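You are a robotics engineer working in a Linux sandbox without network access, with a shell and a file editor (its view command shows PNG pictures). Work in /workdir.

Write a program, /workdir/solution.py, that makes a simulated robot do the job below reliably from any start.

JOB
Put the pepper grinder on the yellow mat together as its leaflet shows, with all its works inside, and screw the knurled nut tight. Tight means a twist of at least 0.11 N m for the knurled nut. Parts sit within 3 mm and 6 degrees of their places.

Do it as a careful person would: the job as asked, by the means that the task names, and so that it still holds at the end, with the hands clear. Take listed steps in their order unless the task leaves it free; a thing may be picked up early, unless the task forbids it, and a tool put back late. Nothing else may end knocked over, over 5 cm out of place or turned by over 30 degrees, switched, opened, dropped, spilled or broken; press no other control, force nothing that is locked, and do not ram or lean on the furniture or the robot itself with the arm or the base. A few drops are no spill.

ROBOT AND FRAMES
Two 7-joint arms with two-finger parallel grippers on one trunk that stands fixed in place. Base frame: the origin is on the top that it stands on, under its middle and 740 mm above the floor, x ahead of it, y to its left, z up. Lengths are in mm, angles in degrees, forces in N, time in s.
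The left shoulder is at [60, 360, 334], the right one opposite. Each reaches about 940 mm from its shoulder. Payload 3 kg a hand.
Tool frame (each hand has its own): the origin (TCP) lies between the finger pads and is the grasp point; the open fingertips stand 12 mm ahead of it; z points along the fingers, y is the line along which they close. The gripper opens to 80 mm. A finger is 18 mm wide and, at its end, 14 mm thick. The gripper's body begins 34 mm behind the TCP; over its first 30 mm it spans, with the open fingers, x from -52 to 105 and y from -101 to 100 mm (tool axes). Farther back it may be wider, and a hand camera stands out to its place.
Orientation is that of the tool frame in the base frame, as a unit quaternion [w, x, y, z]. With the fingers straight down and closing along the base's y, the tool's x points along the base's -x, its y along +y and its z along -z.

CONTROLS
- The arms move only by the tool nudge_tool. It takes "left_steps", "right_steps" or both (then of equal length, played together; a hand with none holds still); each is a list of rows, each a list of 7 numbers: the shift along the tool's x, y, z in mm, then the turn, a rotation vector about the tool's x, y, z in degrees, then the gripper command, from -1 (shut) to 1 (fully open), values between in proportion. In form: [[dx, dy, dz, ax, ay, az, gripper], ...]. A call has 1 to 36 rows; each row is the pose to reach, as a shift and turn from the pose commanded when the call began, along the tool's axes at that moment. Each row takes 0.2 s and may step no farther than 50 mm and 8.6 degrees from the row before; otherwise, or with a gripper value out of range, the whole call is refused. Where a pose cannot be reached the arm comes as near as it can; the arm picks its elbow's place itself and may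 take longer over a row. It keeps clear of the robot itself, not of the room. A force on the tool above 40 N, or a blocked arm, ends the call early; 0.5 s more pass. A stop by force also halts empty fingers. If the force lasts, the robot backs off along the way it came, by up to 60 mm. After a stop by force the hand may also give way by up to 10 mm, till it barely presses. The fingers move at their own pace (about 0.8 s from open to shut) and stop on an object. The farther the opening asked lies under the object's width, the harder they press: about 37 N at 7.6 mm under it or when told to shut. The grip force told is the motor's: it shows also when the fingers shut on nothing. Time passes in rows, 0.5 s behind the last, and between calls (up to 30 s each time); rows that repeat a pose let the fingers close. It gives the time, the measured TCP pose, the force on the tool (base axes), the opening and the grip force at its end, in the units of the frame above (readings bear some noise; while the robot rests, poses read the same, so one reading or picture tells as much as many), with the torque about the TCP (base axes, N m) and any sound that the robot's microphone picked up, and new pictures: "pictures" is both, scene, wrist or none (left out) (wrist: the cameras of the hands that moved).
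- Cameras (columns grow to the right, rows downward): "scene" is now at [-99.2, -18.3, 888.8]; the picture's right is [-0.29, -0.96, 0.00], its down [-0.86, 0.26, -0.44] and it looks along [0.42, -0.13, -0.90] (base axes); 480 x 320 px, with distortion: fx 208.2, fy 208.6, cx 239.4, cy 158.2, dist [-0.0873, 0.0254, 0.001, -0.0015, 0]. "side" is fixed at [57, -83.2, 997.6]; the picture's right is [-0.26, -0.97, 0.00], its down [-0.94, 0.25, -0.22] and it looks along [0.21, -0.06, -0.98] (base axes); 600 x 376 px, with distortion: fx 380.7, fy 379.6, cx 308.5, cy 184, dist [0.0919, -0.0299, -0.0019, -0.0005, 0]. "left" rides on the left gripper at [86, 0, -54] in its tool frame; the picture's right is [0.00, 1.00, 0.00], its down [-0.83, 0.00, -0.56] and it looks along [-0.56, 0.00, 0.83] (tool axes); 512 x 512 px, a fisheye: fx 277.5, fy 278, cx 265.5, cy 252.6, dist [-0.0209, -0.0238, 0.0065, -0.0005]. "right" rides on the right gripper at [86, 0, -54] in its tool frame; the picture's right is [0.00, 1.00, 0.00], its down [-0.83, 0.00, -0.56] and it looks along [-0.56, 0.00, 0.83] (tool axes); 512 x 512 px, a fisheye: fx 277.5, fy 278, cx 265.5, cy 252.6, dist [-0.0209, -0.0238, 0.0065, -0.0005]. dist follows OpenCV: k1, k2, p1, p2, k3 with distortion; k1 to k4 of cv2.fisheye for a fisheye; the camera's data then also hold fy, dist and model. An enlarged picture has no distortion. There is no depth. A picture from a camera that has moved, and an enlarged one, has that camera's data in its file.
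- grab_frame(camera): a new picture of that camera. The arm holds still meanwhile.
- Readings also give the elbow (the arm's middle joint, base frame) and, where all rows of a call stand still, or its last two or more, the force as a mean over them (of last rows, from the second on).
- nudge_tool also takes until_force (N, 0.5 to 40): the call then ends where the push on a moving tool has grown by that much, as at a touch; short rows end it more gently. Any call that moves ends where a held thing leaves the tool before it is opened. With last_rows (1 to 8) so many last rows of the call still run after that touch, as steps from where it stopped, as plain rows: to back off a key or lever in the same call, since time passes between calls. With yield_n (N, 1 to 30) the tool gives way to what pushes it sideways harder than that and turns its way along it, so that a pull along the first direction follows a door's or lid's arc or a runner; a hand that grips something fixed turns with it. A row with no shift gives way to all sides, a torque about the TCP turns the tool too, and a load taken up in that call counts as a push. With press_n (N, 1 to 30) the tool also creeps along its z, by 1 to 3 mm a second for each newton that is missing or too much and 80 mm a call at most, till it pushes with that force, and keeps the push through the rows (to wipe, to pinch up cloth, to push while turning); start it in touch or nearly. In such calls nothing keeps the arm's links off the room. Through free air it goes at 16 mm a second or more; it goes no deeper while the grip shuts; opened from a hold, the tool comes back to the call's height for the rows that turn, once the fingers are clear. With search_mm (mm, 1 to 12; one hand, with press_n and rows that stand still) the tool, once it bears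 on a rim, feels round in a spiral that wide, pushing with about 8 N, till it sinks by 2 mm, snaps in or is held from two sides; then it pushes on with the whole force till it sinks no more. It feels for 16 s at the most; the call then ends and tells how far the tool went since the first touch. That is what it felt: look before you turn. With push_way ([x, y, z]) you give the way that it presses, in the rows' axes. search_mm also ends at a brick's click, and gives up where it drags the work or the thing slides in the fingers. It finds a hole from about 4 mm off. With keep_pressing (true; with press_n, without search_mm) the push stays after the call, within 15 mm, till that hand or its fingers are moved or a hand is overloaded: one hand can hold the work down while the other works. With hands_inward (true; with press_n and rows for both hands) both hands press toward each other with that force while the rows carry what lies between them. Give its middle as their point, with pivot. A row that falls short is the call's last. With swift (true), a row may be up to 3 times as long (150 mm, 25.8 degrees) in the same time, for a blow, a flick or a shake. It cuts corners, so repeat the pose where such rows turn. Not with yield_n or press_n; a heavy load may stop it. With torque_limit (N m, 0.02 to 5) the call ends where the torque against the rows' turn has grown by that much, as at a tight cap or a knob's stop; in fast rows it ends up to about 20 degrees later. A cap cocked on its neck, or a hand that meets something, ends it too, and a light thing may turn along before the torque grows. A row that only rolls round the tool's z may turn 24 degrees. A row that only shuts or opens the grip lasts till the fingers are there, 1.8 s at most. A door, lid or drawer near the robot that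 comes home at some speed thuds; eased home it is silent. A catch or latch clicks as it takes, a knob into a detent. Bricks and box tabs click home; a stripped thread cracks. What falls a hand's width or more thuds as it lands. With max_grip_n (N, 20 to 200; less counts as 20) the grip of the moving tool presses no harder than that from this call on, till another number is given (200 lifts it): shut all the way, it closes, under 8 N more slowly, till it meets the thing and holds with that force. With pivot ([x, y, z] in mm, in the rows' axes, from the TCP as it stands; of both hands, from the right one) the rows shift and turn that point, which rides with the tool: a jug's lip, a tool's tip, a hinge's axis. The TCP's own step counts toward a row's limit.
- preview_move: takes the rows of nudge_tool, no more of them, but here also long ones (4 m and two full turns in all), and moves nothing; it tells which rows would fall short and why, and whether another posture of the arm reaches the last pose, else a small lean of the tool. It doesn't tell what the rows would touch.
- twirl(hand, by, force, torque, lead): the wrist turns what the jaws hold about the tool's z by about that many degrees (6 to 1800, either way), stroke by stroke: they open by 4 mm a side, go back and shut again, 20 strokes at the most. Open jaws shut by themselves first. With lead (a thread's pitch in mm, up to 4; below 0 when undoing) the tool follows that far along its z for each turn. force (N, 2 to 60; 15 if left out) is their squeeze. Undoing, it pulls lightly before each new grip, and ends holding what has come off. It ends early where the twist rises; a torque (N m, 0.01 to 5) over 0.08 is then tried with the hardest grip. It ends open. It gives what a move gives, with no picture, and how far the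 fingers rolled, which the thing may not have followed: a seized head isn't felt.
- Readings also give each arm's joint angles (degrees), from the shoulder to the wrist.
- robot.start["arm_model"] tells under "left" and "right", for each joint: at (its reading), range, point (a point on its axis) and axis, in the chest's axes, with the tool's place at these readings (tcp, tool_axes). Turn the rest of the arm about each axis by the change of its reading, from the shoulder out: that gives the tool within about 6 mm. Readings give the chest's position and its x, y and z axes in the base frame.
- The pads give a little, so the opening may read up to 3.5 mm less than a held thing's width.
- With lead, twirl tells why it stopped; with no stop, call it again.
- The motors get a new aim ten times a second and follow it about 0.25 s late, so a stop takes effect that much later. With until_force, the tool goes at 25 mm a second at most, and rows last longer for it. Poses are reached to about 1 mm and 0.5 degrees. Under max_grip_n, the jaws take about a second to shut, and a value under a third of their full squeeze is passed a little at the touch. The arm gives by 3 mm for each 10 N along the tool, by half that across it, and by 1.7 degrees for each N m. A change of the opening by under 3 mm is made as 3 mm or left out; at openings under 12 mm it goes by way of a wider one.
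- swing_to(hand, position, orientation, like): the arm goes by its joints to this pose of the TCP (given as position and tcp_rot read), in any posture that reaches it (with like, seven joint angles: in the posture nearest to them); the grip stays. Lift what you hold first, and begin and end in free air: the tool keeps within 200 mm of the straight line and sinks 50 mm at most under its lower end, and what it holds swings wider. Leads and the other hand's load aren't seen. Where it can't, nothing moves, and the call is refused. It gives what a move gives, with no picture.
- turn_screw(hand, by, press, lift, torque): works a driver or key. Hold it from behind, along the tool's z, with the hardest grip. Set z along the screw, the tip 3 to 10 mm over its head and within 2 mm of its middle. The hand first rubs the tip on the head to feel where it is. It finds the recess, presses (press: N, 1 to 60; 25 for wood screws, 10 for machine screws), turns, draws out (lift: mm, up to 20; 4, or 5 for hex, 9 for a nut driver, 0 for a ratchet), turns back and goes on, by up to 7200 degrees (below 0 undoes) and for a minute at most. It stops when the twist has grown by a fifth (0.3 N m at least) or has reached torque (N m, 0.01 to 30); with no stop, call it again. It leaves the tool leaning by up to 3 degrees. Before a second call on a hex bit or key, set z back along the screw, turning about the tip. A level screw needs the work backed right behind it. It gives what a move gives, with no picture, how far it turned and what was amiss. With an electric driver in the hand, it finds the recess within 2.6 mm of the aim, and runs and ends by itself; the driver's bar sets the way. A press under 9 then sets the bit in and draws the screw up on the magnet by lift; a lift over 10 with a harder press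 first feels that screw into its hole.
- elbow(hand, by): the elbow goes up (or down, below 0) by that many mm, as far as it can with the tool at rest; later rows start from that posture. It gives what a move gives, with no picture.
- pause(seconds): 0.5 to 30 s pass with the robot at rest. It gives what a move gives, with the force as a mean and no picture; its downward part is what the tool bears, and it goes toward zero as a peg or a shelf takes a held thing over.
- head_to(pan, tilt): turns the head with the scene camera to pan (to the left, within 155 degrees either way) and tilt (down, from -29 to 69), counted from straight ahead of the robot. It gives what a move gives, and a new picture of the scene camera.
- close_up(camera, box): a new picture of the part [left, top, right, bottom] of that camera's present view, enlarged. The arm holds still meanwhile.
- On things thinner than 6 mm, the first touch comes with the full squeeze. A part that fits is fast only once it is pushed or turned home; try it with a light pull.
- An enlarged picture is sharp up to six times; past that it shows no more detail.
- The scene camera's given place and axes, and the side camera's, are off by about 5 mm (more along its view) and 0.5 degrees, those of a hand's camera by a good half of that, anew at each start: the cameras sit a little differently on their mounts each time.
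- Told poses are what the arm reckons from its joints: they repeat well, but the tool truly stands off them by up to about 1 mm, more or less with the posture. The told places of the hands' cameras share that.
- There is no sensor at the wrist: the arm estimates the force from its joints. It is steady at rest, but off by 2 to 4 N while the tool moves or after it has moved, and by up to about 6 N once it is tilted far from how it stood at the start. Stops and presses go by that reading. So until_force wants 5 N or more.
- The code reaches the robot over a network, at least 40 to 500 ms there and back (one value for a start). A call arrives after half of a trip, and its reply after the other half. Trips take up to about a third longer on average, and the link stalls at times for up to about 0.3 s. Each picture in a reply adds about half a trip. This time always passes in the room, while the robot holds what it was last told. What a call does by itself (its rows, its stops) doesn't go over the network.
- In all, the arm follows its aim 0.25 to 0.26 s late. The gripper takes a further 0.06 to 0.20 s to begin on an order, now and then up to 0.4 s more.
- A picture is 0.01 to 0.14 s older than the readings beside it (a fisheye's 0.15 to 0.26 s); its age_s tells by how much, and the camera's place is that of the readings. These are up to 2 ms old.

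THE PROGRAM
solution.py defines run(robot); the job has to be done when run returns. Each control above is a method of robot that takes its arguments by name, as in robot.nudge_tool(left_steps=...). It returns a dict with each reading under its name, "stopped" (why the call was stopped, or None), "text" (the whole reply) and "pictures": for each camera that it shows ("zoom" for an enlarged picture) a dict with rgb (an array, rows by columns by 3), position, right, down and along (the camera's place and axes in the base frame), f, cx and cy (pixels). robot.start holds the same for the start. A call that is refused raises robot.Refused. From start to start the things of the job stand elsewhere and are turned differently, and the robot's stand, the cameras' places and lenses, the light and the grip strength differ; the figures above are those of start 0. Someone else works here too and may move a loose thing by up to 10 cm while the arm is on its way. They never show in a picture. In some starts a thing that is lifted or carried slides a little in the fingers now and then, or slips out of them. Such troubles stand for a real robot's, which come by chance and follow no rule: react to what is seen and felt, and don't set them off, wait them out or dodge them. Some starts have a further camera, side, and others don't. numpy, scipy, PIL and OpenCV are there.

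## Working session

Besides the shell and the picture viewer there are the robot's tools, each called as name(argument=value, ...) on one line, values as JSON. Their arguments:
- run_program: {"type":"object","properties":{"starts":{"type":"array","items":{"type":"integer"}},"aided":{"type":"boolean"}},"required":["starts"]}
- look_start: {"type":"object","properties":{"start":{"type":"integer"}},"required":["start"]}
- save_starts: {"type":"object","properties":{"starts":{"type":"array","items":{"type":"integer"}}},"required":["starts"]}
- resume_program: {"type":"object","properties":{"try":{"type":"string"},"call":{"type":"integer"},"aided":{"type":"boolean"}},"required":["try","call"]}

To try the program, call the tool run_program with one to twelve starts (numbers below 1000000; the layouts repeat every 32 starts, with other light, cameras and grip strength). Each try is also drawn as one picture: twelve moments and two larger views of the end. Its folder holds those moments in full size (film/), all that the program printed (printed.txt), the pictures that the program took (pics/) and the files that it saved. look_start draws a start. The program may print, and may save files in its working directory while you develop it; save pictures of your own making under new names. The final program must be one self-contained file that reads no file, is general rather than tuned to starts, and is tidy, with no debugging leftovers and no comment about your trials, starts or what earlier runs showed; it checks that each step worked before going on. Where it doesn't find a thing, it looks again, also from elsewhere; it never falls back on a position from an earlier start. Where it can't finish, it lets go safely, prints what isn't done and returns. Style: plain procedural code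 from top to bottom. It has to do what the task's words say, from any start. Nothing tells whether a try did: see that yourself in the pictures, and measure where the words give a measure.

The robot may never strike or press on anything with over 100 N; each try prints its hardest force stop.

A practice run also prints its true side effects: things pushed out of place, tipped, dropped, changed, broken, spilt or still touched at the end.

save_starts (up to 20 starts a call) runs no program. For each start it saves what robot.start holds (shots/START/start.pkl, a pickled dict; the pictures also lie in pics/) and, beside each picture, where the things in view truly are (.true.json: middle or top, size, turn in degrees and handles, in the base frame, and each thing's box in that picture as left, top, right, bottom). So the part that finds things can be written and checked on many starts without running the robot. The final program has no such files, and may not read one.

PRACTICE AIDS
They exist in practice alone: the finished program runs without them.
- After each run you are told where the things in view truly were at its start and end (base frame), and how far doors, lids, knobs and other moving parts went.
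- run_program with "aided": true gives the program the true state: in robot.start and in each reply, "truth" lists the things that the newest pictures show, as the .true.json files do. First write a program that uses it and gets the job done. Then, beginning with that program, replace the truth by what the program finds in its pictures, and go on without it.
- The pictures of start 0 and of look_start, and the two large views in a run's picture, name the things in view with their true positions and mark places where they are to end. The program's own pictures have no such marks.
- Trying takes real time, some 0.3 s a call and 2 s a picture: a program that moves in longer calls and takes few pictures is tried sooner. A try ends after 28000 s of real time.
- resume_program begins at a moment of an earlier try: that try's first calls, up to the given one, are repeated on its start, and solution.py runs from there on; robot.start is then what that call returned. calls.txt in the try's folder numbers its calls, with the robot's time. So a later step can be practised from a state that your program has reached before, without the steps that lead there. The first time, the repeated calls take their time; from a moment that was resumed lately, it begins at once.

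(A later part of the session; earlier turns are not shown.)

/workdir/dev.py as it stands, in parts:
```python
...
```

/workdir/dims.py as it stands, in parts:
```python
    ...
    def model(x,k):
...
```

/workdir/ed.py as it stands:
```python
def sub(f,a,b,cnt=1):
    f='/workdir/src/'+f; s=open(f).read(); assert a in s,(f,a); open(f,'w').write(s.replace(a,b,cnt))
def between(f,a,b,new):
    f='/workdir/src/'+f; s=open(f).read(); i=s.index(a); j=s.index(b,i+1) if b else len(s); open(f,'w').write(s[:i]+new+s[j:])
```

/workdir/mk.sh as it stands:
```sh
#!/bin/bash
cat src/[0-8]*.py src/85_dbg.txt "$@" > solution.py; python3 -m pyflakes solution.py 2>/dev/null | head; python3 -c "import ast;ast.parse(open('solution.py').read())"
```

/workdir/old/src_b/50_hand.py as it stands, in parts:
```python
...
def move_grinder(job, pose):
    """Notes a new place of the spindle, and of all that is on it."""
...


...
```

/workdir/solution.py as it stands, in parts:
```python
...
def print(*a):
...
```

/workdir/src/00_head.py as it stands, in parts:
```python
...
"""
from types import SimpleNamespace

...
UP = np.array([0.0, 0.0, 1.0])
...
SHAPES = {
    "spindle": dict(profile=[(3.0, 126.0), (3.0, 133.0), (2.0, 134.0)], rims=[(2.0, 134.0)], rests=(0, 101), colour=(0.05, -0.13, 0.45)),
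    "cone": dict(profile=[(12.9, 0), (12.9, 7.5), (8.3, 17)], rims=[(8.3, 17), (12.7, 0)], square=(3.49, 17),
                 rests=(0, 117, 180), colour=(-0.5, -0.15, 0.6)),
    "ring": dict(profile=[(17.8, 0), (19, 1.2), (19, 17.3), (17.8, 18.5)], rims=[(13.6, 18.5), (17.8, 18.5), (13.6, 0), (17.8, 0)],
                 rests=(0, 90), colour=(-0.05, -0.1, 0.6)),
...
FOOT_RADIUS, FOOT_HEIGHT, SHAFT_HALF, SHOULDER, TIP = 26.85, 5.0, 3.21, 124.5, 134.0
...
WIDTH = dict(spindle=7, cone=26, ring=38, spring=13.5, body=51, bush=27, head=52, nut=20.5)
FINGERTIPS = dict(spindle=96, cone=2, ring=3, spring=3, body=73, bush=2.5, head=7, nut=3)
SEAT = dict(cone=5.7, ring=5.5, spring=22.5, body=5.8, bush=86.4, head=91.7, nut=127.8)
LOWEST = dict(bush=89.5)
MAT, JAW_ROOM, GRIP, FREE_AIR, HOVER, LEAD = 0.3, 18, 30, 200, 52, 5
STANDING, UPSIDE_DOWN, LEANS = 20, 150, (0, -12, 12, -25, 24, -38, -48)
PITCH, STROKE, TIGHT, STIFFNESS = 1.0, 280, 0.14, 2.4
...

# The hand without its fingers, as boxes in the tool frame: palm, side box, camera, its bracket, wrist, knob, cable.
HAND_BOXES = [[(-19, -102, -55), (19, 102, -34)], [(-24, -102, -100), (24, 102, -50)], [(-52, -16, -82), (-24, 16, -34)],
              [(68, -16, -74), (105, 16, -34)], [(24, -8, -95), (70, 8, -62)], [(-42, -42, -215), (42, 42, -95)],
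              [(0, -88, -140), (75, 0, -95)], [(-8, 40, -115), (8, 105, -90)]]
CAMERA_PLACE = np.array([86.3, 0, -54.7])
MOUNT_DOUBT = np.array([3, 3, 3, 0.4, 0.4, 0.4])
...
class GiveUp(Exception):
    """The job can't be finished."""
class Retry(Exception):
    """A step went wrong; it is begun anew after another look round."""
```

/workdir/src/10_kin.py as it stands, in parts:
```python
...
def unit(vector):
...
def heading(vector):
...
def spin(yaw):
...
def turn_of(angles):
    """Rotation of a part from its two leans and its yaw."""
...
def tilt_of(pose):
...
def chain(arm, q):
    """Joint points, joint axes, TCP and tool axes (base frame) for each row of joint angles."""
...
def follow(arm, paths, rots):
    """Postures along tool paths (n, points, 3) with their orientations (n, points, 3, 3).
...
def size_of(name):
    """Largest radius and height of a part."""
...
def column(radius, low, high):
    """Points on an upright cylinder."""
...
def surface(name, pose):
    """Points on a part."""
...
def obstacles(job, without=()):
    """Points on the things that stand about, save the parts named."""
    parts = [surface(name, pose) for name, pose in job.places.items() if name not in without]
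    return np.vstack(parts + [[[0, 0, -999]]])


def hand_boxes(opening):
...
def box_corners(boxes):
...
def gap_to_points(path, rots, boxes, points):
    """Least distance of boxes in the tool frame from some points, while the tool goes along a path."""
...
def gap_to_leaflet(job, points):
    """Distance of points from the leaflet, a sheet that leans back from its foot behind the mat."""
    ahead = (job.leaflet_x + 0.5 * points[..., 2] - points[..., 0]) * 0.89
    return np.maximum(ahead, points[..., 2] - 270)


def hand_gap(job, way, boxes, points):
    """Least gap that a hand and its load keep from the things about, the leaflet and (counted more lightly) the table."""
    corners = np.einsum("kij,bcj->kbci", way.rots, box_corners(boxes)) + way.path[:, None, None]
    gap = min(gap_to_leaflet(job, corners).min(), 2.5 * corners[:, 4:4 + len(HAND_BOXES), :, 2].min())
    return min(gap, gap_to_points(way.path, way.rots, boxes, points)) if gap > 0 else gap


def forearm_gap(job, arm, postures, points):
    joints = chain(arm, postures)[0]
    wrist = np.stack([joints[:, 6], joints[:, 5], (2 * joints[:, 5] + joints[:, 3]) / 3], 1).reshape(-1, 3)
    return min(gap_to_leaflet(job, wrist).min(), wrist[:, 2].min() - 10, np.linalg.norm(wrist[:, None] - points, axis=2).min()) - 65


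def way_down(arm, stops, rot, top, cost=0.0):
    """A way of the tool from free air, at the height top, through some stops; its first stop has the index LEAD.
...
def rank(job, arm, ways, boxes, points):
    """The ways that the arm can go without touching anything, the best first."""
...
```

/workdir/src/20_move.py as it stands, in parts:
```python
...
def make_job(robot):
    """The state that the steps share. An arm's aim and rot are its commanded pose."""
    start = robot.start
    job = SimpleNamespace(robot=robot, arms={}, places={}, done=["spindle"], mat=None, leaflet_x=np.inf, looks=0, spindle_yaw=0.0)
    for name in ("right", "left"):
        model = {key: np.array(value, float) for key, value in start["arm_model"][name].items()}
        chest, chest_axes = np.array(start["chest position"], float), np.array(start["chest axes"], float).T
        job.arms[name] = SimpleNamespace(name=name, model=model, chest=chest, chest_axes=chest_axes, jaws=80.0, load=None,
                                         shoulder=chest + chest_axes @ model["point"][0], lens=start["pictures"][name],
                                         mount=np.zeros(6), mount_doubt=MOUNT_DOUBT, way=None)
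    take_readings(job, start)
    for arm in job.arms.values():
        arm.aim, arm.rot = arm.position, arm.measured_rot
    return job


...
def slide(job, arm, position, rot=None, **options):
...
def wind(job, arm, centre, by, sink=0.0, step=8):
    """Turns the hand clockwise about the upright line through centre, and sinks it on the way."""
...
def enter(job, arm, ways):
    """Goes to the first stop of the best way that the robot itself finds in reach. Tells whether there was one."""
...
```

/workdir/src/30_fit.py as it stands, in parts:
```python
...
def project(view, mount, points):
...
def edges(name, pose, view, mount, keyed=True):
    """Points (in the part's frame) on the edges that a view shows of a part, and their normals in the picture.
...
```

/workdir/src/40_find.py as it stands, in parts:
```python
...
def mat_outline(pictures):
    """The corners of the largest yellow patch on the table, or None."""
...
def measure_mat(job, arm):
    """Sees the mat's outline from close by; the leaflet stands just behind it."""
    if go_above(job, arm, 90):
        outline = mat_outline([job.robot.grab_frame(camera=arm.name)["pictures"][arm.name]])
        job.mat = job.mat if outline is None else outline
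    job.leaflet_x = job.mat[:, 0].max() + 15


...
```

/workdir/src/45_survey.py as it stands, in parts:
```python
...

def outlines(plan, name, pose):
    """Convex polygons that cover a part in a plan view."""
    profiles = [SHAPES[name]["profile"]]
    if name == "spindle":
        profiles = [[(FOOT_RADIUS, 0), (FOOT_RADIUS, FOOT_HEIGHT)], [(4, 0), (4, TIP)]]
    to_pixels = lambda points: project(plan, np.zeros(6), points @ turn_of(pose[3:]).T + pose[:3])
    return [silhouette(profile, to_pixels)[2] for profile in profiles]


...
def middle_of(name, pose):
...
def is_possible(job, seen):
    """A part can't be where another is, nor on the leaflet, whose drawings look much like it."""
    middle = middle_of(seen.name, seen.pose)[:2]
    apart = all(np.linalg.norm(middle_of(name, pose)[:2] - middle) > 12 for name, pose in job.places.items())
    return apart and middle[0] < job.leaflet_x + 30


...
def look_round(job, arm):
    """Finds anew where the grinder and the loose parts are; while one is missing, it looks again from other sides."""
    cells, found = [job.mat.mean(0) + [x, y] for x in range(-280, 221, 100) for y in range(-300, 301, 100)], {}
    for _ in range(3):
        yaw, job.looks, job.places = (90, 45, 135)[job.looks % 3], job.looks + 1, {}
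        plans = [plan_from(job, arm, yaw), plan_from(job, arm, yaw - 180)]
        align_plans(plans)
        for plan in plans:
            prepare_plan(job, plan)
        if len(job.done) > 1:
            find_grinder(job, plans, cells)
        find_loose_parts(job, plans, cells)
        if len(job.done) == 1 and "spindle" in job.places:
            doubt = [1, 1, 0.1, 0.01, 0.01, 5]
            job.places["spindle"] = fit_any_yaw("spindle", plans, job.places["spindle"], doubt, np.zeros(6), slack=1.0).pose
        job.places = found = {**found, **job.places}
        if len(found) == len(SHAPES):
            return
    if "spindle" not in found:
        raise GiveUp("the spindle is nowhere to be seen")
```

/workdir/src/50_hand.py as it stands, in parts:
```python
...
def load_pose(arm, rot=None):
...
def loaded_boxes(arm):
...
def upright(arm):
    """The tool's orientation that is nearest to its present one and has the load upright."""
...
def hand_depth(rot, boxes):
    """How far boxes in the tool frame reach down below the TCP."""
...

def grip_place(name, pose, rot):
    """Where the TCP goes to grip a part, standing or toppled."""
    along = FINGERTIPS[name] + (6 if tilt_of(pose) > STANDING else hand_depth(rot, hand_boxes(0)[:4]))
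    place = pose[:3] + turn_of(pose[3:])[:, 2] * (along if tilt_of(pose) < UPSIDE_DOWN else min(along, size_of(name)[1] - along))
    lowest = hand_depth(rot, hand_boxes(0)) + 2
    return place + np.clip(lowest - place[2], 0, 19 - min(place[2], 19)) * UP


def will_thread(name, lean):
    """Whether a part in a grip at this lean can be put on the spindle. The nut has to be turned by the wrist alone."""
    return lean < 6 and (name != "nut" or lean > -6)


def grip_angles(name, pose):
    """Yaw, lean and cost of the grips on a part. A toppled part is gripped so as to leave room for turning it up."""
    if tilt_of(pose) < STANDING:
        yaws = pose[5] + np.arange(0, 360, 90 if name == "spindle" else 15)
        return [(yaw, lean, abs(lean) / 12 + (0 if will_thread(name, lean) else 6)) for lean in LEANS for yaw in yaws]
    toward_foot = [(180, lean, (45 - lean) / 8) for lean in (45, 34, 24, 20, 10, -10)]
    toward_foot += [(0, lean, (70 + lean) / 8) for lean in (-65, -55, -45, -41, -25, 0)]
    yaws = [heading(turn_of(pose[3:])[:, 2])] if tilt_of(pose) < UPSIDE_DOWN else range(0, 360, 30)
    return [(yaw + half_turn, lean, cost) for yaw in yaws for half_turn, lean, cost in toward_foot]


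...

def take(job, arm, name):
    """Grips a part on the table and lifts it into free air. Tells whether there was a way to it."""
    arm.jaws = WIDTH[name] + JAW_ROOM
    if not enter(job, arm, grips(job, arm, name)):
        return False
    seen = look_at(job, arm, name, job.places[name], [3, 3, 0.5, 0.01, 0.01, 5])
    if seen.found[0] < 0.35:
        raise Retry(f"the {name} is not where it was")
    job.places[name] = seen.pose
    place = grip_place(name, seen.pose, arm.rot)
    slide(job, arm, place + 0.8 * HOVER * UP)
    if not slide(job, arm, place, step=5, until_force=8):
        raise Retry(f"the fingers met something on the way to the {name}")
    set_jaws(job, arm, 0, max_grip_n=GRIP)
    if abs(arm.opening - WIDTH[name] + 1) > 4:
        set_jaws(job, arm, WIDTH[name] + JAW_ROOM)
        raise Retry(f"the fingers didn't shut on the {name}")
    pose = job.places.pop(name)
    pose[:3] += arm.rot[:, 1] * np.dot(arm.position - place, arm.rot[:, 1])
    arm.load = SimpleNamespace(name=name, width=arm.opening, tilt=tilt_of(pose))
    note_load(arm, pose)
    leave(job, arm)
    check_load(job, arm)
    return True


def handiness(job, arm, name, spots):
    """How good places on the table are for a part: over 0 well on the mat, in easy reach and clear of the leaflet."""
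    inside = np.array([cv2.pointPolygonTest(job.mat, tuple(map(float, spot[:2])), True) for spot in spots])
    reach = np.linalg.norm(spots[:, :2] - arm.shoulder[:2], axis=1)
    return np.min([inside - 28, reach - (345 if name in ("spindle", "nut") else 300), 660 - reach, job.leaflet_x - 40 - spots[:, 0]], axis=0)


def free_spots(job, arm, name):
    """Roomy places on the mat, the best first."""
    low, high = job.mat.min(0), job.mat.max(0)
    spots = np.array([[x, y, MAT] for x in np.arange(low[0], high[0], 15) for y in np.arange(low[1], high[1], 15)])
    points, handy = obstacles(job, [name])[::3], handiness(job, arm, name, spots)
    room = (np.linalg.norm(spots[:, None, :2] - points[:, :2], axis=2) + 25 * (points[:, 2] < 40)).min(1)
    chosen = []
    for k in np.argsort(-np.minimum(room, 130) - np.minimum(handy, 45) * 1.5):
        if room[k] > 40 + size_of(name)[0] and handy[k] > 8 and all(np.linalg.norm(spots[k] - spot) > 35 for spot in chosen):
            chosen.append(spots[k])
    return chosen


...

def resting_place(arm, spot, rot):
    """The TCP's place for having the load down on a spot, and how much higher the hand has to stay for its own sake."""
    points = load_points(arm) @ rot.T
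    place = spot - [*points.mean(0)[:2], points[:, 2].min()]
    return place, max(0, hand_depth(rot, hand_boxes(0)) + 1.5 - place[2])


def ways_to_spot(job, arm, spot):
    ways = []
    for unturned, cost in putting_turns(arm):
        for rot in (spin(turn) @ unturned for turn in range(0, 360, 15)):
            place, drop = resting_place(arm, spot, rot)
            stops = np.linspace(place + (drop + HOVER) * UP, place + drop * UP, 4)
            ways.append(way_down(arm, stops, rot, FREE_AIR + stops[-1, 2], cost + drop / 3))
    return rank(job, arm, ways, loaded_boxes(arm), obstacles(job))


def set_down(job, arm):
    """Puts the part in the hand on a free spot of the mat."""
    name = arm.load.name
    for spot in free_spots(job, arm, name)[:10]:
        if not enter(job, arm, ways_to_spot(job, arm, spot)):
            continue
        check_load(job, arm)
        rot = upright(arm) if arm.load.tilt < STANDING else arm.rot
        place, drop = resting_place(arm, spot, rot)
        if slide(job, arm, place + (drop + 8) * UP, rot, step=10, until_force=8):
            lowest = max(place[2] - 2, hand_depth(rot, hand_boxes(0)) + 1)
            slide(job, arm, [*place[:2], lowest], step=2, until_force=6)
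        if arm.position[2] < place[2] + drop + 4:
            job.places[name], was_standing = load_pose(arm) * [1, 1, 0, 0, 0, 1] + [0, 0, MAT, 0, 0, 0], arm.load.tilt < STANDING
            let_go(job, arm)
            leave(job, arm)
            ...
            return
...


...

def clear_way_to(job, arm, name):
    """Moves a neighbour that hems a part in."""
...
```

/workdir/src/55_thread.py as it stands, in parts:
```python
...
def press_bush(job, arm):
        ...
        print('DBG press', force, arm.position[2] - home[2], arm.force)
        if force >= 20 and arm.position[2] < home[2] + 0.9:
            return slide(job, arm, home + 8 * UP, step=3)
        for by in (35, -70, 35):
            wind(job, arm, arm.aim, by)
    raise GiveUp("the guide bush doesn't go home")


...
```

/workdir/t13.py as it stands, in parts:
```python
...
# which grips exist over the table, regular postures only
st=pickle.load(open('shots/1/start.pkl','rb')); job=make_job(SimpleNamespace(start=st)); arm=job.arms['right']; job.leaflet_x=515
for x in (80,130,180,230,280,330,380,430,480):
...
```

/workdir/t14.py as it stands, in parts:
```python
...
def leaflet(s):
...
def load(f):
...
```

View /workdir/m.png

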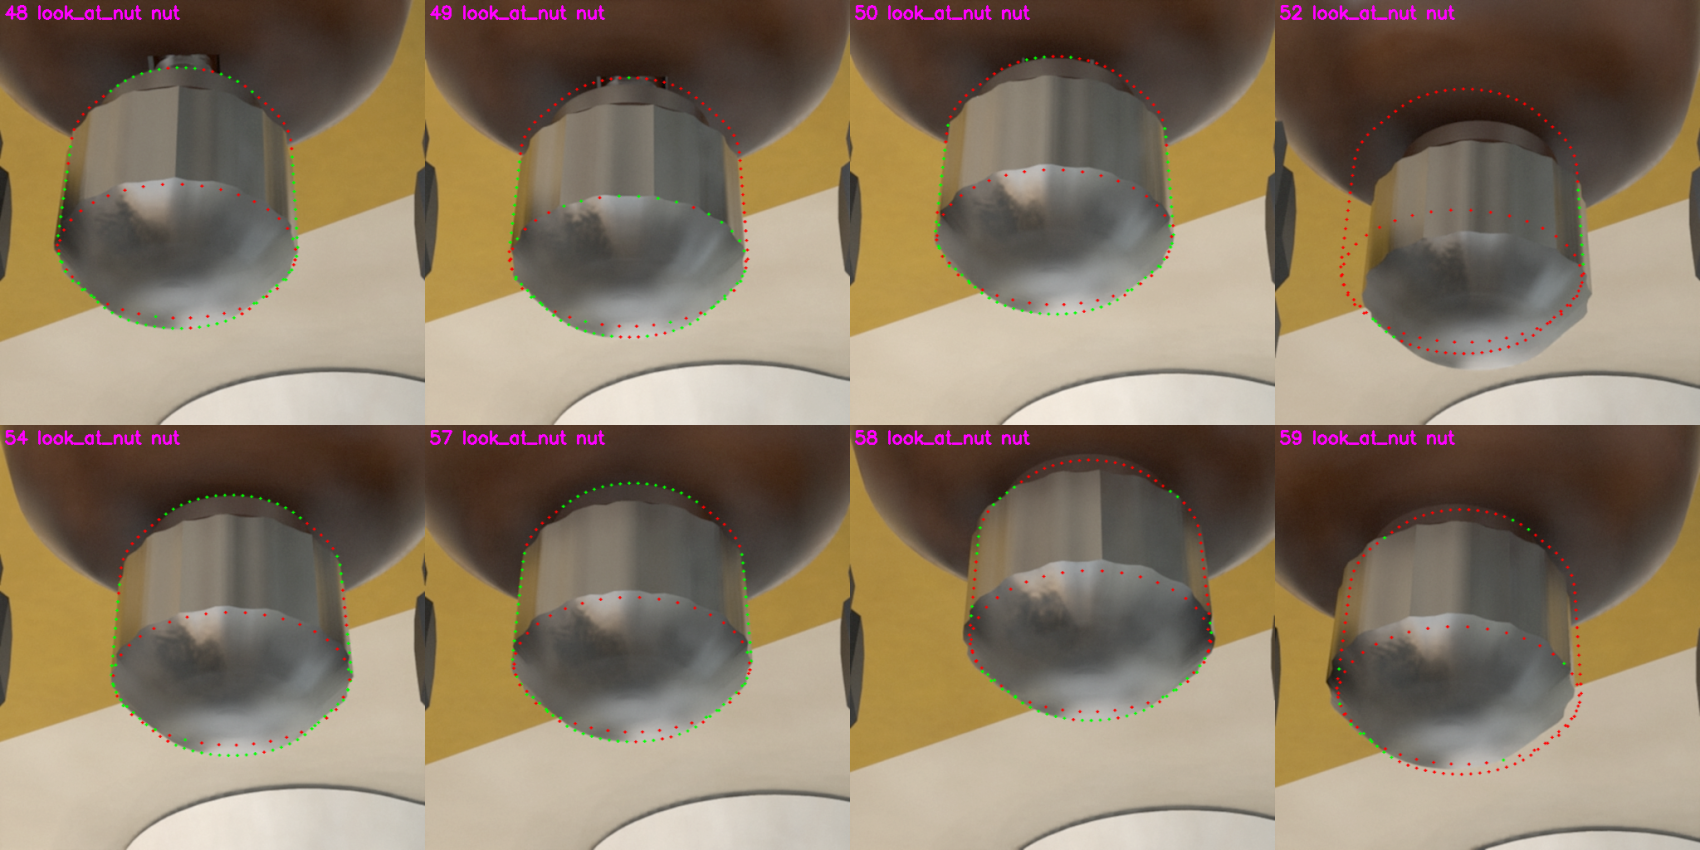

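```bash
cd /workdir && python3 - <<'E'
from ed import *
# hand shape
between('00_head.py','# The hand without its fingers','CAMERA_PLACE','''# The hand without its fingers, as boxes in the tool frame: palm, side box, camera, its bracket, wrist, knob, cable.
HAND_BOXES = [[(-19, -102, -55), (19, 102, -34)], [(-24, -102, -100), (24, 102, -50)], [(-52, -16, -82), (-24, 16, -46)],
              [(68, -16, -78), (94, 16, -47.5)], [(94, -16, -80), (105, 16, -57)], [(24, -8, -95), (70, 8, -62)],
              [(-42, -42, -215), (42, 42, -95)], [(0, -88, -140), (75, 0, -95)], [(-8, 40, -115), (8, 105, -90)]]
''')
sub('00_head.py','(0, -12, 12, -25, 24, -38, -48)','(0, -12, 12, -25, 24, -38, 34, -48, -55)')
# leaflet
sub('10_kin.py','''    ahead = (job.leaflet_x + 0.5 * points[..., 2] - points[..., 0]) * 0.89
''','''    ahead = (np.polyval(job.leaflet, points[..., 1]) + 0.5 * points[..., 2] - points[..., 0]) * 0.89
''')
sub('10_kin.py','''    """Points on the things that stand about, save the parts named."""
    parts = [surface(name, pose) for name, pose in job.places.items() if name not in without]
    return np.vstack(parts + [[[0, 0, -999]]])
''','''    """Points on the things that stand about, save the parts named. Other people's things lie beside the mat."""
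    inward = -np.sign(job.mat[:, 1].mean())
    edge, rows = (job.mat[:, 1] * inward).max(), np.arange(job.mat[:, 0].min() + 15, job.mat[:, 0].max() - 30, 14)
    others = np.array([[x, (edge + off) * inward, height] for off, height in NEIGHBOURS for x in rows])
    for pose in job.places.values():
        others = others[np.linalg.norm(others[:, :2] - pose[:2], axis=1) > 45]
    return np.vstack([others] + [surface(name, pose) for name, pose in job.places.items() if name not in without])
''')
sub('00_head.py','''
# The hand without''','''
# How high the things beside the mat may stand, by their distance from its edge.
NEIGHBOURS = [(52, 12), (66, 14), (80, 20), (95, 26), (110, 33), (130, 33), (155, 33), (180, 33), (210, 70), (210, 95), (210, 116)]

# The hand without''')
sub('20_move.py','leaflet_x=np.inf','leaflet=[np.inf]')
sub('40_find.py','job.leaflet_x = job.mat[:, 0].max() + 15','job.leaflet = [job.mat[:, 0].max() + 15]')
sub('45_survey.py','''    middle = middle_of(seen.name, seen.pose)[:2]
    apart = all(np.linalg.norm(middle_of(name, pose)[:2] - middle) > 12 for name, pose in job.places.items())
    return apart and middle[0] < job.leaflet_x + 30
''','''    middle = middle_of(seen.name, seen.pose)
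    apart = all(np.linalg.norm((middle_of(name, pose) - middle)[:2]) > 12 for name, pose in job.places.items())
    return apart and gap_to_leaflet(job, middle) > -8
''')
sub('45_survey.py','''def outlines(plan''','''def find_leaflet(job, plans):
    """Notes the leaflet's foot, the first long straight edge behind the mat, as x by y."""
    middle, along = job.mat[:, 1].mean(), np.arange(-160, 161, 4.0)
    x, slope = np.meshgrid(job.mat[:, 0].max() + np.arange(14, 80), np.arange(-0.12, 0.121, 0.005))
    lines = np.stack(np.broadcast_arrays(x[..., None] + slope[..., None] * along, middle + along, 0.0), -1)
    pixels = [np.clip(project(plan, np.zeros(6), lines) / 2, 0, np.array(plan.unexplained.shape[::-1]) - 1).astype(int) for plan in plans]
    score = np.mean([plan.edges[4][at[..., 1], at[..., 0]].mean(2) for plan, at in zip(plans, pixels)], axis=0)
    clear = score > max(0.6, 0.85 * score.max())
    if clear.any():
        first = clear & (x < x[clear].min() + 4)
        job.leaflet = [slope[first].mean(), x[first].mean() - slope[first].mean() * middle - 3]


def outlines(plan''')
sub('45_survey.py','''        if len(job.done) > 1:
            find_grinder''','''        find_leaflet(job, plans)
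        if len(job.done) > 1:
            find_grinder''')
sub('50_hand.py','job.leaflet_x - 40 - spots[:, 0]]','gap_to_leaflet(job, spots) - 50]')
# bush
sub('55_thread.py','''        if force >= 20 and arm.position[2] < home[2] + 0.9:
            return slide(job, arm, home + 8 * UP, step=3)
        for by in (35, -70, 35):
            wind(job, arm, arm.aim, by)
''','''        if arm.position[2] > home[2] + 0.9:
            for by in (35, -70, 35):
                wind(job, arm, arm.aim, by)
        elif force >= 20:
            return slide(job, arm, home + 8 * UP, step=3)
''')
sub('85_dbg.txt','job.leaflet_x=515','job.leaflet=[515]')
E
cat >> t14.py <<'E'
E
python3 - <<'E'
from t14 import *
for f in sorted(glob.glob('runs/03[37]*/survey*.pkl')):
    s=int(f.split('start')[1].split('/')[0]); job,plans,S=load(f); c,yaw=leaflet(s); sl=-np.tan(np.radians(yaw+90))
    job.leaflet=[0]; find_leaflet(job,plans); ys=job.mat[:,1].mean()+np.array([-200,0,200.])
    print(f[5:],np.polyval(job.leaflet,ys)-(c[0]-96.5+sl*(ys-c[1])))
E
```

```text
033_start0/survey1.pkl [-1.18 -3.73 -6.29]
033_start0/survey2.pkl [-1.96 -4.43 -6.9 ]
033_start0/survey3.pkl [-2.58 -4.57 -6.56]
033_start0/survey4.pkl [-2.02 -4.5  -6.99]
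033_start1/survey1.pkl [-1.59 -2.08 -2.57]
033_start1/survey2.pkl [-3.62 -4.04 -4.45]
033_start4/survey1.pkl [-3.53 -2.15 -0.76]
033_start4/survey2.pkl [-6.11 -4.77 -3.43]
033_start4/survey3.pkl [-5.28 -4.07 -2.85]
037_start0/survey1.pkl [-1.19 -3.68 -6.17]
037_start0/survey2.pkl [-1.88 -4.36 -6.85]
037_start0/survey3.pkl [-2.6  -4.59 -6.57]
037_start1/survey1.pkl [-1.59 -2.08 -2.57]
037_start13/survey1.pkl [-2.84 -2.53 -2.22]
037_start13/survey10.pkl [-3.84 -3.53 -3.22]
037_start13/survey11.pkl [-3.93 -3.58 -3.23]
037_start13/survey12.pkl [-4.01 -3.56 -3.1 ]
037_start13/survey13.pkl [-3.35 -3.5  -3.65]
037_start13/survey2.pkl [-3.44 -3.43 -3.42]
037_start13/survey3.pkl [-3.92 -3.44 -2.96]
037_start13/survey4.pkl [-3.84 -3.53 -3.22]
037_start13/survey5.pkl [-4.01 -3.56 -3.1 ]
037_start13/survey6.pkl [-3.92 -3.44 -2.96]
037_start13/survey7.pkl [-3.74 -3.47 -3.2 ]
037_start13/survey8.pkl [-4.01 -3.56 -3.1 ]
037_start13/survey9.pkl [-2.84 -2.69 -2.54]
037_start15/survey1.pkl [-0.05 -0.55 -1.05]
037_start15/survey2.pkl [-3.05 -3.55 -4.05]
037_start15/survey3.pkl [-3.05 -3.55 -4.05]
037_start15/survey4.pkl [-3.  -3.5 -4. ]
037_start15/survey5.pkl [-3.22 -3.53 -3.83]
037_start15/survey6.pkl [-3.05 -3.55 -4.05]
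037_start15/survey7.pkl [-2.96 -3.5  -4.04]
037_start2/survey1.pkl [ 2.13  0.49 -1.16]
037_start2/survey2.pkl [ 1.8   0.61 -0.57]
037_start8/survey1.pkl [-1.86 -2.38 -2.89]Traceback (most recent call last):
  File "<stdin>", line 69, in <module>
  File "/workdir/ed.py", line 2, in sub
    f='/workdir/src/'+f; s=open(f).read(); assert a in s,(f,a); open(f,'w').write(s.replace(a,b,cnt))
                                                  ^^^^^^
AssertionError: ('/workdir/src/85_dbg.txt', 'job.leaflet_x=515')
```

```bash
cd /workdir && grep -n leaflet_x src/* | cut -c1-120; sed -i 's/job.leaflet_x=515/job.leaflet=[515]/' src/94_head.txt src/85_dbg.txt; python3 - <<'E'
from ed import *
sub('10_kin.py','''    """Least gap that a hand and its load keep from the things about, the leaflet and (counted more lightly) the table."""
    corners = np.einsum("kij,bcj->kbci", way.rots, box_corners(boxes)) + way.path[:, None, None]
    gap = min(gap_to_leaflet(job, corners).min(), 2.5 * corners[:, 4:4 + len(HAND_BOXES), :, 2].min())
''','''    """Least gap that a hand and its load keep from the things about, the leaflet and (counted more lightly) the table.

    The fingers may graze the leaflet.
    """
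    corners = np.einsum("kij,bcj->kbci", way.rots, box_corners(boxes)) + way.path[:, None, None]
    gap = min(gap_to_leaflet(job, corners[:, :4]).min() + 8, gap_to_leaflet(job, corners[:, 4:]).min(),
              2.5 * corners[:, 4:4 + len(HAND_BOXES), :, 2].min())
''')
between('50_hand.py','def grip_place','def will_thread','''def grip_place(name, pose, rot, shift):
    """Where the TCP goes to grip a part, standing or toppled; the shift moves the grip along the part."""
    along = FINGERTIPS[name] + shift + (6 if tilt_of(pose) > STANDING else hand_depth(rot, hand_boxes(0)[:4]))
    place = pose[:3] + turn_of(pose[3:])[:, 2] * (along if tilt_of(pose) < UPSIDE_DOWN else min(along, size_of(name)[1] - along))
    lowest = hand_depth(rot, hand_boxes(0)) + 2
    return place + np.clip(lowest - place[2], 0, 19 - min(place[2], 19)) * UP


''')
between('50_hand.py','def grip_angles','def take(','''def grip_choices(name, pose):
    """Yaw, lean, shift and cost of the grips on a part. A toppled part is gripped so as to leave room for turning it up."""
    if tilt_of(pose) < STANDING:
        yaws = pose[5] + np.arange(0, 360, 90 if name == "spindle" else 15)
        return [(yaw, lean, 0, abs(lean) / 12 + (0 if will_thread(name, lean) else 6)) for lean in LEANS for yaw in yaws]
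    choices = [(180, lean, 0, (45 - lean) / 6) for lean in (45, 40, 35, 28, 20, 10, -10)]
    choices += [(0, lean, 0, (65 + lean) / 6) for lean in (-65, -60, -55, -48, -38, -25, -12, 0)]
    if name == "spindle":
        choices += [(half_turn, lean, -55, 20) for half_turn in (0, 180) for lean in (0, -12, -25)]
    yaws = [heading(turn_of(pose[3:])[:, 2])] if tilt_of(pose) < UPSIDE_DOWN else range(0, 360, 20)
    return [(yaw + half_turn, *rest) for yaw in yaws for half_turn, *rest in choices]


def grips(job, arm, name, without=()):
    """Ways down to a part on the table, the best first."""
    ways = []
    for yaw, lean, shift, cost in grip_choices(name, job.places[name]):
        rot = tool_axes(yaw, lean)
        place = grip_place(name, job.places[name], rot, shift)
        ways.append(way_down(arm, np.linspace(place + HOVER * UP, place, 4), rot, FREE_AIR + place[2], cost))
        ways[-1].shift = shift
    return rank(job, arm, ways, hand_boxes(WIDTH[name] + JAW_ROOM), obstacles(job, [name, *without]))


''')
sub('50_hand.py','place = grip_place(name, seen.pose, arm.rot)','place = grip_place(name, seen.pose, arm.rot, arm.way.shift)')
between('50_hand.py','def free_spots','def resting_place','''def openness(job, arm, name, spots):
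    """The room about places on the table, and how good they are for a part, all in all."""
    points = obstacles(job, [name])[::3]
    room = (np.linalg.norm(spots[:, None, :2] - points[:, :2], axis=2) + 25 * (points[:, 2] < 40)).min(1)
    return room, np.minimum(room, 130) + 1.5 * np.minimum(handiness(job, arm, name, spots), 50)


def free_spots(job, arm, name):
    """Roomy places on the mat, the best first."""
    low, high = job.mat.min(0), job.mat.max(0)
    spots = np.array([[x, y, MAT] for x in np.arange(low[0], high[0], 15) for y in np.arange(low[1], high[1], 15)])
    spots = spots[handiness(job, arm, name, spots) > 8]
    (room, merit), chosen = openness(job, arm, name, spots), []
    for k in np.argsort(-merit):
        if room[k] > 40 + size_of(name)[0] and all(np.linalg.norm(spots[k] - spot) > 35 for spot in chosen):
            chosen.append(spots[k])
    return chosen


def putting_turns(arm):
    """Orientations of the tool in which to let the load go, each with a cost.

    A toppled part is turned so far that it drops on its foot; failing that, on to its side; failing that, not at all.
    """
    if arm.load.tilt < STANDING:
        return [(upright(arm), 0.0)]
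    name, turns = arm.load.name, []
    foot = FOOT_RADIUS if name == "spindle" else SHAPES[name]["profile"][0][0]
    tipping, on_side = np.degrees(np.arctan2(2 * foot, size_of(name)[1])), SHAPES[name]["rests"][1]
    for rot in (tool_axes(0, lean) for lean in range(-70, 50, 3)):
        tilt = tilt_of(load_pose(arm, rot))
        if tilt < 0.7 * tipping:
            turns.append((rot, 8 * tilt / tipping))
        elif on_side - 20 < tilt < on_side + 8 < arm.load.tilt - 10:
            turns.append((rot, 12 + abs(tilt - on_side) / 6))
        elif abs(tilt - arm.load.tilt) < 2:
            turns.append((rot, 28.0))
    return turns


''')
between('50_hand.py','def ways_to_spot','def set_down','''def ways_to_spot(job, arm, spot):
    """Ways down with the load. One that is left lying should lie across the arm's reach, to be turned up from either end."""
    ways, outward = [], unit((spot - arm.shoulder) * [1, 1, 0])
    for unturned, cost in putting_turns(arm):
        for rot in (spin(turn) @ unturned for turn in range(0, 360, 20)):
            place, drop = resting_place(arm, spot, rot)
            top = rot @ arm.load.rot[:, 2]
            stops = np.linspace(place + (drop + HOVER) * UP, place + drop * UP, 4)
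            ways.append(way_down(arm, stops, rot, FREE_AIR + stops[-1, 2], cost + drop / 2.5 + 6 * abs(top @ outward) * (top[2] < 0.5)))
    return rank(job, arm, ways, loaded_boxes(arm), obstacles(job))


''')
between('50_hand.py','def clear_way_to',None,'''def pushes(job, arm, name):
    """Ways that push a low or lying part toward open ground with the shut fingers, the best first."""
    pose, boxes, others, ways = job.places[name], hand_boxes(0), obstacles(job, [name]), []
    points, middle = surface(name, pose), pose[:3] + turn_of(pose[3:])[:, 2] * min(size_of(name)[1] / 2, 43)
    heights = [0.5 * middle[2], 1.65 * middle[2]] if tilt_of(pose) > STANDING and name != "spindle" else [0.5 * middle[2]]
    for toward in range(0, 360, 20) if points[:, 2].max() < 60 else ():
        ahead = spin(toward)[:, 0]
        gain = np.diff(openness(job, arm, name, np.array([middle, middle + PUSH * ahead]))[1])[0]
        swept = (points[::2] + np.linspace(PUSH / 3, PUSH, 3)[:, None, None] * ahead).reshape(-1, 1, 3)
        if gain < -10 or np.linalg.norm(swept - others, axis=2).min() < 7 or gap_to_leaflet(job, swept).min() < -4:
            continue
        for turn, lean, height in product((0, 90, 180, 270), (0, -20, 20, -38, -52), heights):
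            rot = tool_axes(toward + turn, lean)
            behind = [*middle[:2], height + hand_depth(rot, boxes[:4])] - np.arange(10, 130, 3)[:, None] * ahead
            place = next(place for place in behind if gap_to_points(place, rot, boxes[:4], points) > 5)
            if gap_to_points(place + 8 * ahead, rot, boxes[4:], points) > 2:
                stops = [place + HOVER * UP, place + HOVER / 2 * UP, *np.linspace(place, place + (PUSH + 5) * ahead, 3)]
                ways.append(way_down(arm, stops, rot, FREE_AIR + place[2], abs(lean) / 20 + height / middle[2] - gain / 8))
    return rank(job, arm, ways, boxes, others)


def push_aside(job, arm, name):
    """Pushes a part that can't be gripped toward open ground, if there is a way to."""
    arm.jaws = 0
    if enter(job, arm, pushes(job, arm, name)):
        if slide(job, arm, arm.way.path[LEAD + 2], step=5, until_force=8):
            slide(job, arm, arm.way.path[-1], step=3, until_force=10)
            slide(job, arm, arm.aim + 6 * unit(arm.way.path[-2] - arm.way.path[-1]))
        raise Retry(f"the {name} had to be pushed aside")


def clear_way_to(job, arm, name):
    """Moves a neighbour that hems a part in; failing that, pushes the part itself or a neighbour aside."""
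    loose = [other for other in job.places if other != name and (other not in job.done or len(job.done) == 1)]
    loose.sort(key=lambda other: np.linalg.norm(job.places[other][:2] - job.places[name][:2]) - size_of(other)[1])
    usable = len(grips(job, arm, name))
    for without in [[other] for other in loose[:4]] + [loose[k:] for k in range(len(loose) - 1)]:
        if len(grips(job, arm, name, without)) > usable and take(job, arm, without[0]):
            set_down(job, arm)
            if without[0] == "spindle":
                raise Retry(f"the spindle had to make way for the {name}")
            return
    for pushed in [name] + loose[:2]:
        push_aside(job, arm, pushed)
    raise GiveUp(f"the {name} is out of reach")


''')
sub('00_head.py','from types import','from itertools import product\nfrom types import')
sub('00_head.py','MAT, JAW_ROOM, GRIP, FREE_AIR, HOVER, LEAD = 0.3, 18, 30, 200, 52, 5','MAT, JAW_ROOM, GRIP, FREE_AIR, HOVER, PUSH, LEAD = 0.3, 18, 30, 200, 52, 60, 5')
E
cat > t15.py <<'E'
# offline: dead ends after a part has come to rest somewhere
from dev import *
import json
from t14 import leaflet
N={'grinder spindle':'spindle','grinding cone':'cone','grinding ring':'ring','grinder spring':'spring','grinder body':'body','guide bush':'bush','grinder head':'head','knurled nut':'nut'}
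def layout(s):
    st=pickle.load(open(f'shots/{s}/start.pkl','rb')); job=make_job(SimpleNamespace(start=st)); arm=job.arms['right']
    for f in glob.glob(f'shots/{s}/pics/*.true.json'):
        j=json.load(open(f)); j=j if isinstance(j,list) else j.get('things',j)
        for t in j:
            if t['name'] in N: job.places[N[t['name']]]=np.array([*t['centre'][:2],MAT,0,0,t['yaw']],float)
    m=mat_outline([st['pictures']['scene']]); ym=round((m[:,1].mean())/100)*100+3
    job.mat=np.array([[202,ym-214],[500,ym-214],[500,ym+214],[202,ym+214]],np.float32)
    c,yaw=leaflet(s); sl=-np.tan(np.radians(yaw+90)); job.leaflet=[sl,c[0]-96.5-3-sl*c[1]]
    return job,arm
def lean(w): return round(-np.degrees(np.arcsin(w.rots[-1][2,0])))
def settle(job,arm):
    if 'spindle' in job.places and handiness(job,arm,'spindle',job.places['spindle'][None])[0]<=0:
        sp=free_spots(job,arm,'spindle')[0]; job.places['spindle'][:2]=sp[:2]; return True
if __name__=='__main__':
  for s in range(16):
    job,arm=layout(s)
    if 'spindle' not in job.places: print(s,'no spindle'); continue
    old=job.places['spindle'][:2].copy(); g=grips(job,arm,'spindle'); mv=settle(job,arm); row=[]
    for n in SEAT:
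        if n in job.places:
            w=grips(job,arm,n); row.append(f'{n} '+('--' if not w else f'{lean(w[0])}/{w[0].cost:.0f}/{len(w)}'))
        job.done.append(n); move_grinder(job,job.places['spindle'])
    print(s,old,'->' ,job.places['spindle'][:2] if mv else '',len(g),row,flush=True)
E
time python3 t15.py
```

```text
src/86_stub.txt:12:            print('mat',job.mat.round().tolist()); job.leaflet_x=job.mat[:,0].max()+15
src/90_test.py:6:    job=make_job(robot); arm=job.arms['right']; left=job.arms['left']; job.leaflet_x=535
src/94_head.txt:3:    job=make_job(robot); arm=job.arms['right']; arm.mount=np.array(mount,float); job.leaflet_x=515
src/95_x.txt:2:    job=make_job(robot); job.mat=np.array([[204,-408],[496,-408],[496,16],[204,16]],np.float32); job.leaf
src/96_data.txt:14:            job.leaflet_x=job.mat[:,0].max()+15
0 [ 178. -190.] -> [ 427. -276.] 8 ['cone -38/4/16', 'ring 0/0/91', 'spring -12/2/37', 'body 0/0/196', 'bush -12/1/114', 'head -12/1/122', 'nut 12/10/52']
1 [ 452. -218.] ->  35 ['cone -48/8/2', 'ring -12/1/77', 'spring -12/1/55', 'body -12/2/85', 'bush 0/0/86', 'head -12/2/89', 'nut 24/8/113']
2 [ 257. -257.] -> [ 427. -151.] 8 ['cone -12/4/37', 'ring -12/1/83', 'spring -12/1/122', 'body 0/0/184', 'bush -12/1/116', 'head -38/4/43', 'nut 24/10/31']
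3 [ 252. -229.] -> [ 442. -321.] 8 ['cone -12/1/58', 'ring 0/0/150', 'spring -12/1/147', 'body -12/3/30', 'bush -12/4/39', 'head -12/1/157', 'nut -12/10/57']
4 [ 402. -232.] ->  28 ['cone -25/3/34', 'ring -38/9/3', 'spring 0/0/40', 'body 0/1/173', 'bush -38/5/31', 'head 0/0/179', 'nut -48/14/7']
5 [ 454. -233.] ->  33 ['cone -25/8/11', 'ring -12/1/138', 'spring -38/4/12', 'body 0/0/208', 'bush -25/7/12', 'head -25/3/62', 'nut -12/8/97']
6 [ 441. -198.] ->  35 ['cone -38/4/21', 'ring 0/1/67', 'spring -25/3/47', 'body -25/2/58', 'bush -12/2/139', 'head 0/0/123', 'nut -38/10/20']
7 [453. -83.] ->  35 ['cone 0/1/145', 'ring -12/2/50', 'spring -12/6/38', 'body 0/0/188', 'bush -12/1/130', 'head -25/3/63', 'nut -12/7/152']
8 [ 195. -631.] -> [ 352. -636.] 18 ['cone 0/5/11', 'ring -25/4/32', 'spring -25/3/68', 'body -12/1/169', 'bush 0/0/22', 'head 0/1/160', 'nut 24/8/49']
9 [ 281. -245.] -> [ 412. -156.] 11 ['cone -25/12/8', 'ring 0/0/23', 'spring -25/8/43', 'body 0/0/160', 'bush -25/3/38', 'head -12/1/67', 'nut 0/1/146']
10 [ 402. -119.] ->  36 ['cone 0/1/31', 'ring -12/1/144', 'spring -38/4/17', 'body 0/0/173', 'bush -25/2/42', 'head -12/1/160', 'nut 0/1/78']
11 [ 260. -468.] -> [ 322. -121.] 10 ['cone -25/4/32', 'ring -12/4/11', 'spring -25/3/31', 'body -12/1/122', 'bush 0/0/42', 'head -12/1/99', 'nut 0/1/163']
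12 [ 363. -339.] -> [ 427. -231.] 21 ['cone -25/3/37', 'ring -48/7/5', 'spring -25/3/46', 'body -48/4/18', 'bush -12/1/159', 'head 0/0/132', 'nut -12/14/2']
13 [ 414. -248.] ->  32 ['cone -48/8/6', 'ring -12/1/54', 'spring -12/1/54', 'body 0/0/195', 'bush -12/1/145', 'head -38/3/49', 'nut -12/7/153']
14 [ 467. -200.] ->  33 ['cone 0/2/73', 'ring -12/2/129', 'spring -25/4/42', 'body 0/0/177', 'bush 0/1/162', 'head -12/1/110', 'nut -12/7/149']
15 [ 324. -214.] -> [ 427. -536.] 20 ['cone -48/9/1', 'ring 0/1/33', 'spring -12/1/98', 'body 0/1/184', 'bush -25/2/58', 'head -38/4/39', 'nut -25/9/53']
real	1m44.901s
user	1m43.800s
sys	0m0.283s
```

```bash
cd /workdir && python3 - <<'E'
from t15 import *
R=[]
for s in range(16):
    job,arm=layout(s)
    for n,p in job.places.items(): R.append((np.linalg.norm(p[:2]-arm.shoulder[:2]),s,n,p[:2],p[1]-job.mat[:,1].mean()))
R.sort(key=lambda r:r[0])
for r in R[:16]: print('%.0f'%r[0],*r[1:])
P=np.array([[r[3][0],r[4]] for r in R]); print(P.min(0),P.max(0))
import matplotlib
E
grep -h "truth moved" runs/0{24,25,26,31,33,37}_start*/log.txt | grep -v -e ' 67\. ' | awk '{print}' | python3 -c "
import sys,re,numpy as np
for l in sys.stdin:
    v=[np.array(x.split(),float) for x in re.findall(r'\[([^\]]*)\]',l)[1:]]
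    if len(v)==2 and np.linalg.norm(v[0][:2]-v[1][:2])>25 and v[0][2]<50 and v[1][2]<50 and v[0][4]==v[1][4]==0: print(l.strip()[:130])
" | head -30
```

```text
120 15 cone [  84. -478.] -81.0
139 13 cone [ 133. -478.] -81.0
141 4 nut [ 193. -312.] -115.0
144 1 cone [ 160. -256.] -59.0
159 12 ring [ 204. -292.] -95.0
167 12 body [ 126. -207.] -10.0
178 10 spring [ 205. -257.] -60.0
179 5 spring [ 214. -269.] -72.0
181 6 nut [ 213. -264.] -67.0
189 0 cone [ 228. -273.] -76.0
192 15 head [ 250. -331.] 66.0
192 6 cone [ 252. -357.] -160.0
194 4 ring [ 222. -253.] -56.0
201 2 head [ 249. -429.] -132.0
207 0 spindle [ 178. -190.] 7.0
217 13 head [ 276. -385.] 12.0
[  84. -192.] [498. 214.]
[95] !! truth moved spring [ 205. -257.   10.   69.    0.] -> [ 229. -269.   10.   63.    0.]
[96] !! truth moved spring [ 229. -269.   10.   63.    0.] -> [ 266. -289.   10.   68.    0.]
[112] !! truth moved spring [ 247. -235.   10.   24.    0.] -> [ 200. -208.   10.   24.    0.]
[113] !! truth moved spring [ 200. -208.   10.   24.    0.] -> [ 166. -190.   10.   21.    0.]
[56] !! truth moved head [ 344. -192.   18.   85.    0.] -> [ 369. -151.   18.   84.    0.]
[119] !! truth moved bush [ 467. -516.    6.   18.    0.] -> [ 496. -496.    6.    5.    0.]
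[79] !! truth moved ring [ 290. -124.    9.   81.    0.] -> [338. -70.   9.  81.   0.]Traceback (most recent call last):
  File "<stdin>", line 9, in <module>
ModuleNotFoundError: No module named 'matplotlib'
grep: runs/024_start*/log.txt: No such file or directory
grep: runs/025_start*/log.txt: No such file or directory
```

```bash
cd /workdir && python3 - <<'E'
from t15 import *
job,arm=layout(15); print(arm.model['range'].tolist())
def why(name):
    out={}
    for yaw,ln,shift,cost in grip_choices(name,job.places[name]):
        rot=tool_axes(yaw,ln); place=grip_place(name,job.places[name],rot,shift)
        w=way_down(arm,np.linspace(place+HOVER*UP,place,4),rot,FREE_AIR+place[2],cost)
        idx,tr,st=follow(arm,np.array([w.path]),np.array([w.rots]))
        if len(idx):
            robot=np.vstack([column(85,0,80)+arm.shoulder*[1,1,0],column(66,90,300)+arm.shoulder*[1,1,0]])
            print(round(yaw)%360,ln,'strain %.1f'%st.min(),'gap robot %.0f'%hand_gap(job,w,hand_boxes(44),robot),'gap things %.0f'%hand_gap(job,w,hand_boxes(44),obstacles(job,[name])),tr[st.argmin(),-1].round())
why('cone')
E
```

```text
[[-164.0, 164.0], [-99.0, 99.0], [-164.0, 164.0], [6.0, 174.0], [-164.0, 164.0], [-33.0, 179.0], [-209.0, 119.0]]
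282 -48 strain 1.4 gap robot 22 gap things 23 [-74.  17.  -3. 169.   2.  42.  -1.]
237 -55 strain 1.2 gap robot 3 gap things 5 [-104.   21.    4.  166.   24.   48.   -2.]
252 -55 strain 0.8 gap robot 5 gap things 5 [-99.  21.   5. 165.  14.  49.   0.]
267 -55 strain 0.6 gap robot 5 gap things 5 [-81.  21.  -4. 164.  11.  50.  -3.]
282 -55 strain 0.5 gap robot 5 gap things 5 [-74.  21.  -3. 164.   2.  50.  -2.]
297 -55 strain 0.6 gap robot 5 gap things 5 [-67.  21.  -3. 164.  -7.  50.  -1.]
312 -55 strain 0.8 gap robot 5 gap things 5 [-61.  21.  -2. 165. -16.  49.   1.]
327 -55 strain 1.2 gap robot 1 gap things 5 [-55.  21.  -2. 166. -26.  48.   3.]
```

```bash
cd /workdir && python3 - <<'E'
from t15 import *
job,arm=layout(15)
q=np.array([[-74.,21,-3,164,2,50,-2]]); pts,ax,tcp,tool=chain(arm,q); print((pts[0]-tcp)@tool[0]); print(pts[0],tcp)
print(forearm_gap(job,arm,q,obstacles(job,['cone'])))
w=grips(job,arm,'cone'); print([(lean(x),round(x.gap),round(x.cost,1)) for x in w])
E
```

```text
[[ 326.87    2.7   -82.63]
 [ 326.87    2.7   -82.63]
 [ 503.37   11.88 -344.6 ]
 [ 434.97   12.35 -390.71]
 [  87.87    3.12 -207.05]
 [  87.87    3.12 -207.05]
 [  -0.04   -0.01 -100.  ]]
[[  60.14 -360.08  334.  ]
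 [  60.14 -360.08  334.  ]
 [  91.41 -469.    628.99]
 [ 108.57 -544.09  599.49]
 [ 112.62 -593.36  209.81]
 [ 112.62 -593.36  209.81]
 [ 102.48 -557.56   76.34]] [[  85.32 -477.49   18.95]]
1.3448029591996828
[(-48, 9, np.float64(8.9))]
```

```bash
cd /workdir && python3 - <<'E'
from ed import *
sub('10_kin.py','''    joints = chain(arm, postures)[0]
    wrist = np.stack([joints[:, 6], joints[:, 5]''','''    joints, _, tcp, tool = chain(arm, postures)
    wrist = np.stack([tcp - 180 * tool[:, :, 2], joints[:, 5]''')
E
cat > t16.py <<'E'
from t15 import *
job,arm=layout(15); P=dict(job.places)
for name in ('cone','body'):
  print(name)
  for r in (95,105,115,130,160):
    row=[]
    for az in (-100,-70,-35,0,35,70,100):
        job.places={name:np.array([*(arm.shoulder+r*spin(az)[:,0])[:2],MAT,0,0,0])}; w=grips(job,arm,name)
        row.append('     --    ' if not w else '%4.0f/%-2.0f/%-3d'%(lean(w[0]),w[0].cost,len(w)))
    print(r,' '.join(row),flush=True)
E
python3 t16.py
```

```text
cone
95      --          --          --          --          --          --          --    
105  -55/11/2    -55/11/2    -55/11/2    -55/11/1    -55/11/2    -55/11/2        --    
115  -55/11/4    -55/11/4    -55/11/4    -55/11/5    -55/11/4    -55/11/4        --    
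130  -48/5 /12   -48/5 /12   -48/5 /12   -48/5 /12   -48/5 /12   -48/5 /10       --    
160  -48/4 /18   -48/4 /18   -48/4 /19   -48/4 /18   -48/4 /18   -48/4 /14       --    
body
95      --          --          --      -55/17/1        --          --          --    
105  -55/8 /2    -55/8 /2    -55/8 /2    -55/7 /2    -55/8 /2    -55/8 /2        --    
115  -55/6 /4    -55/6 /4    -55/6 /5    -55/6 /5    -55/6 /5    -55/6 /4    -55/10/2  
130  -55/5 /8    -55/5 /8    -55/5 /8    -55/5 /9    -55/5 /9    -55/5 /7    -55/7 /3  
160  -48/4 /16   -48/4 /16   -48/4 /17   -48/4 /18   -48/4 /19   -48/4 /12   -48/10/2  
```

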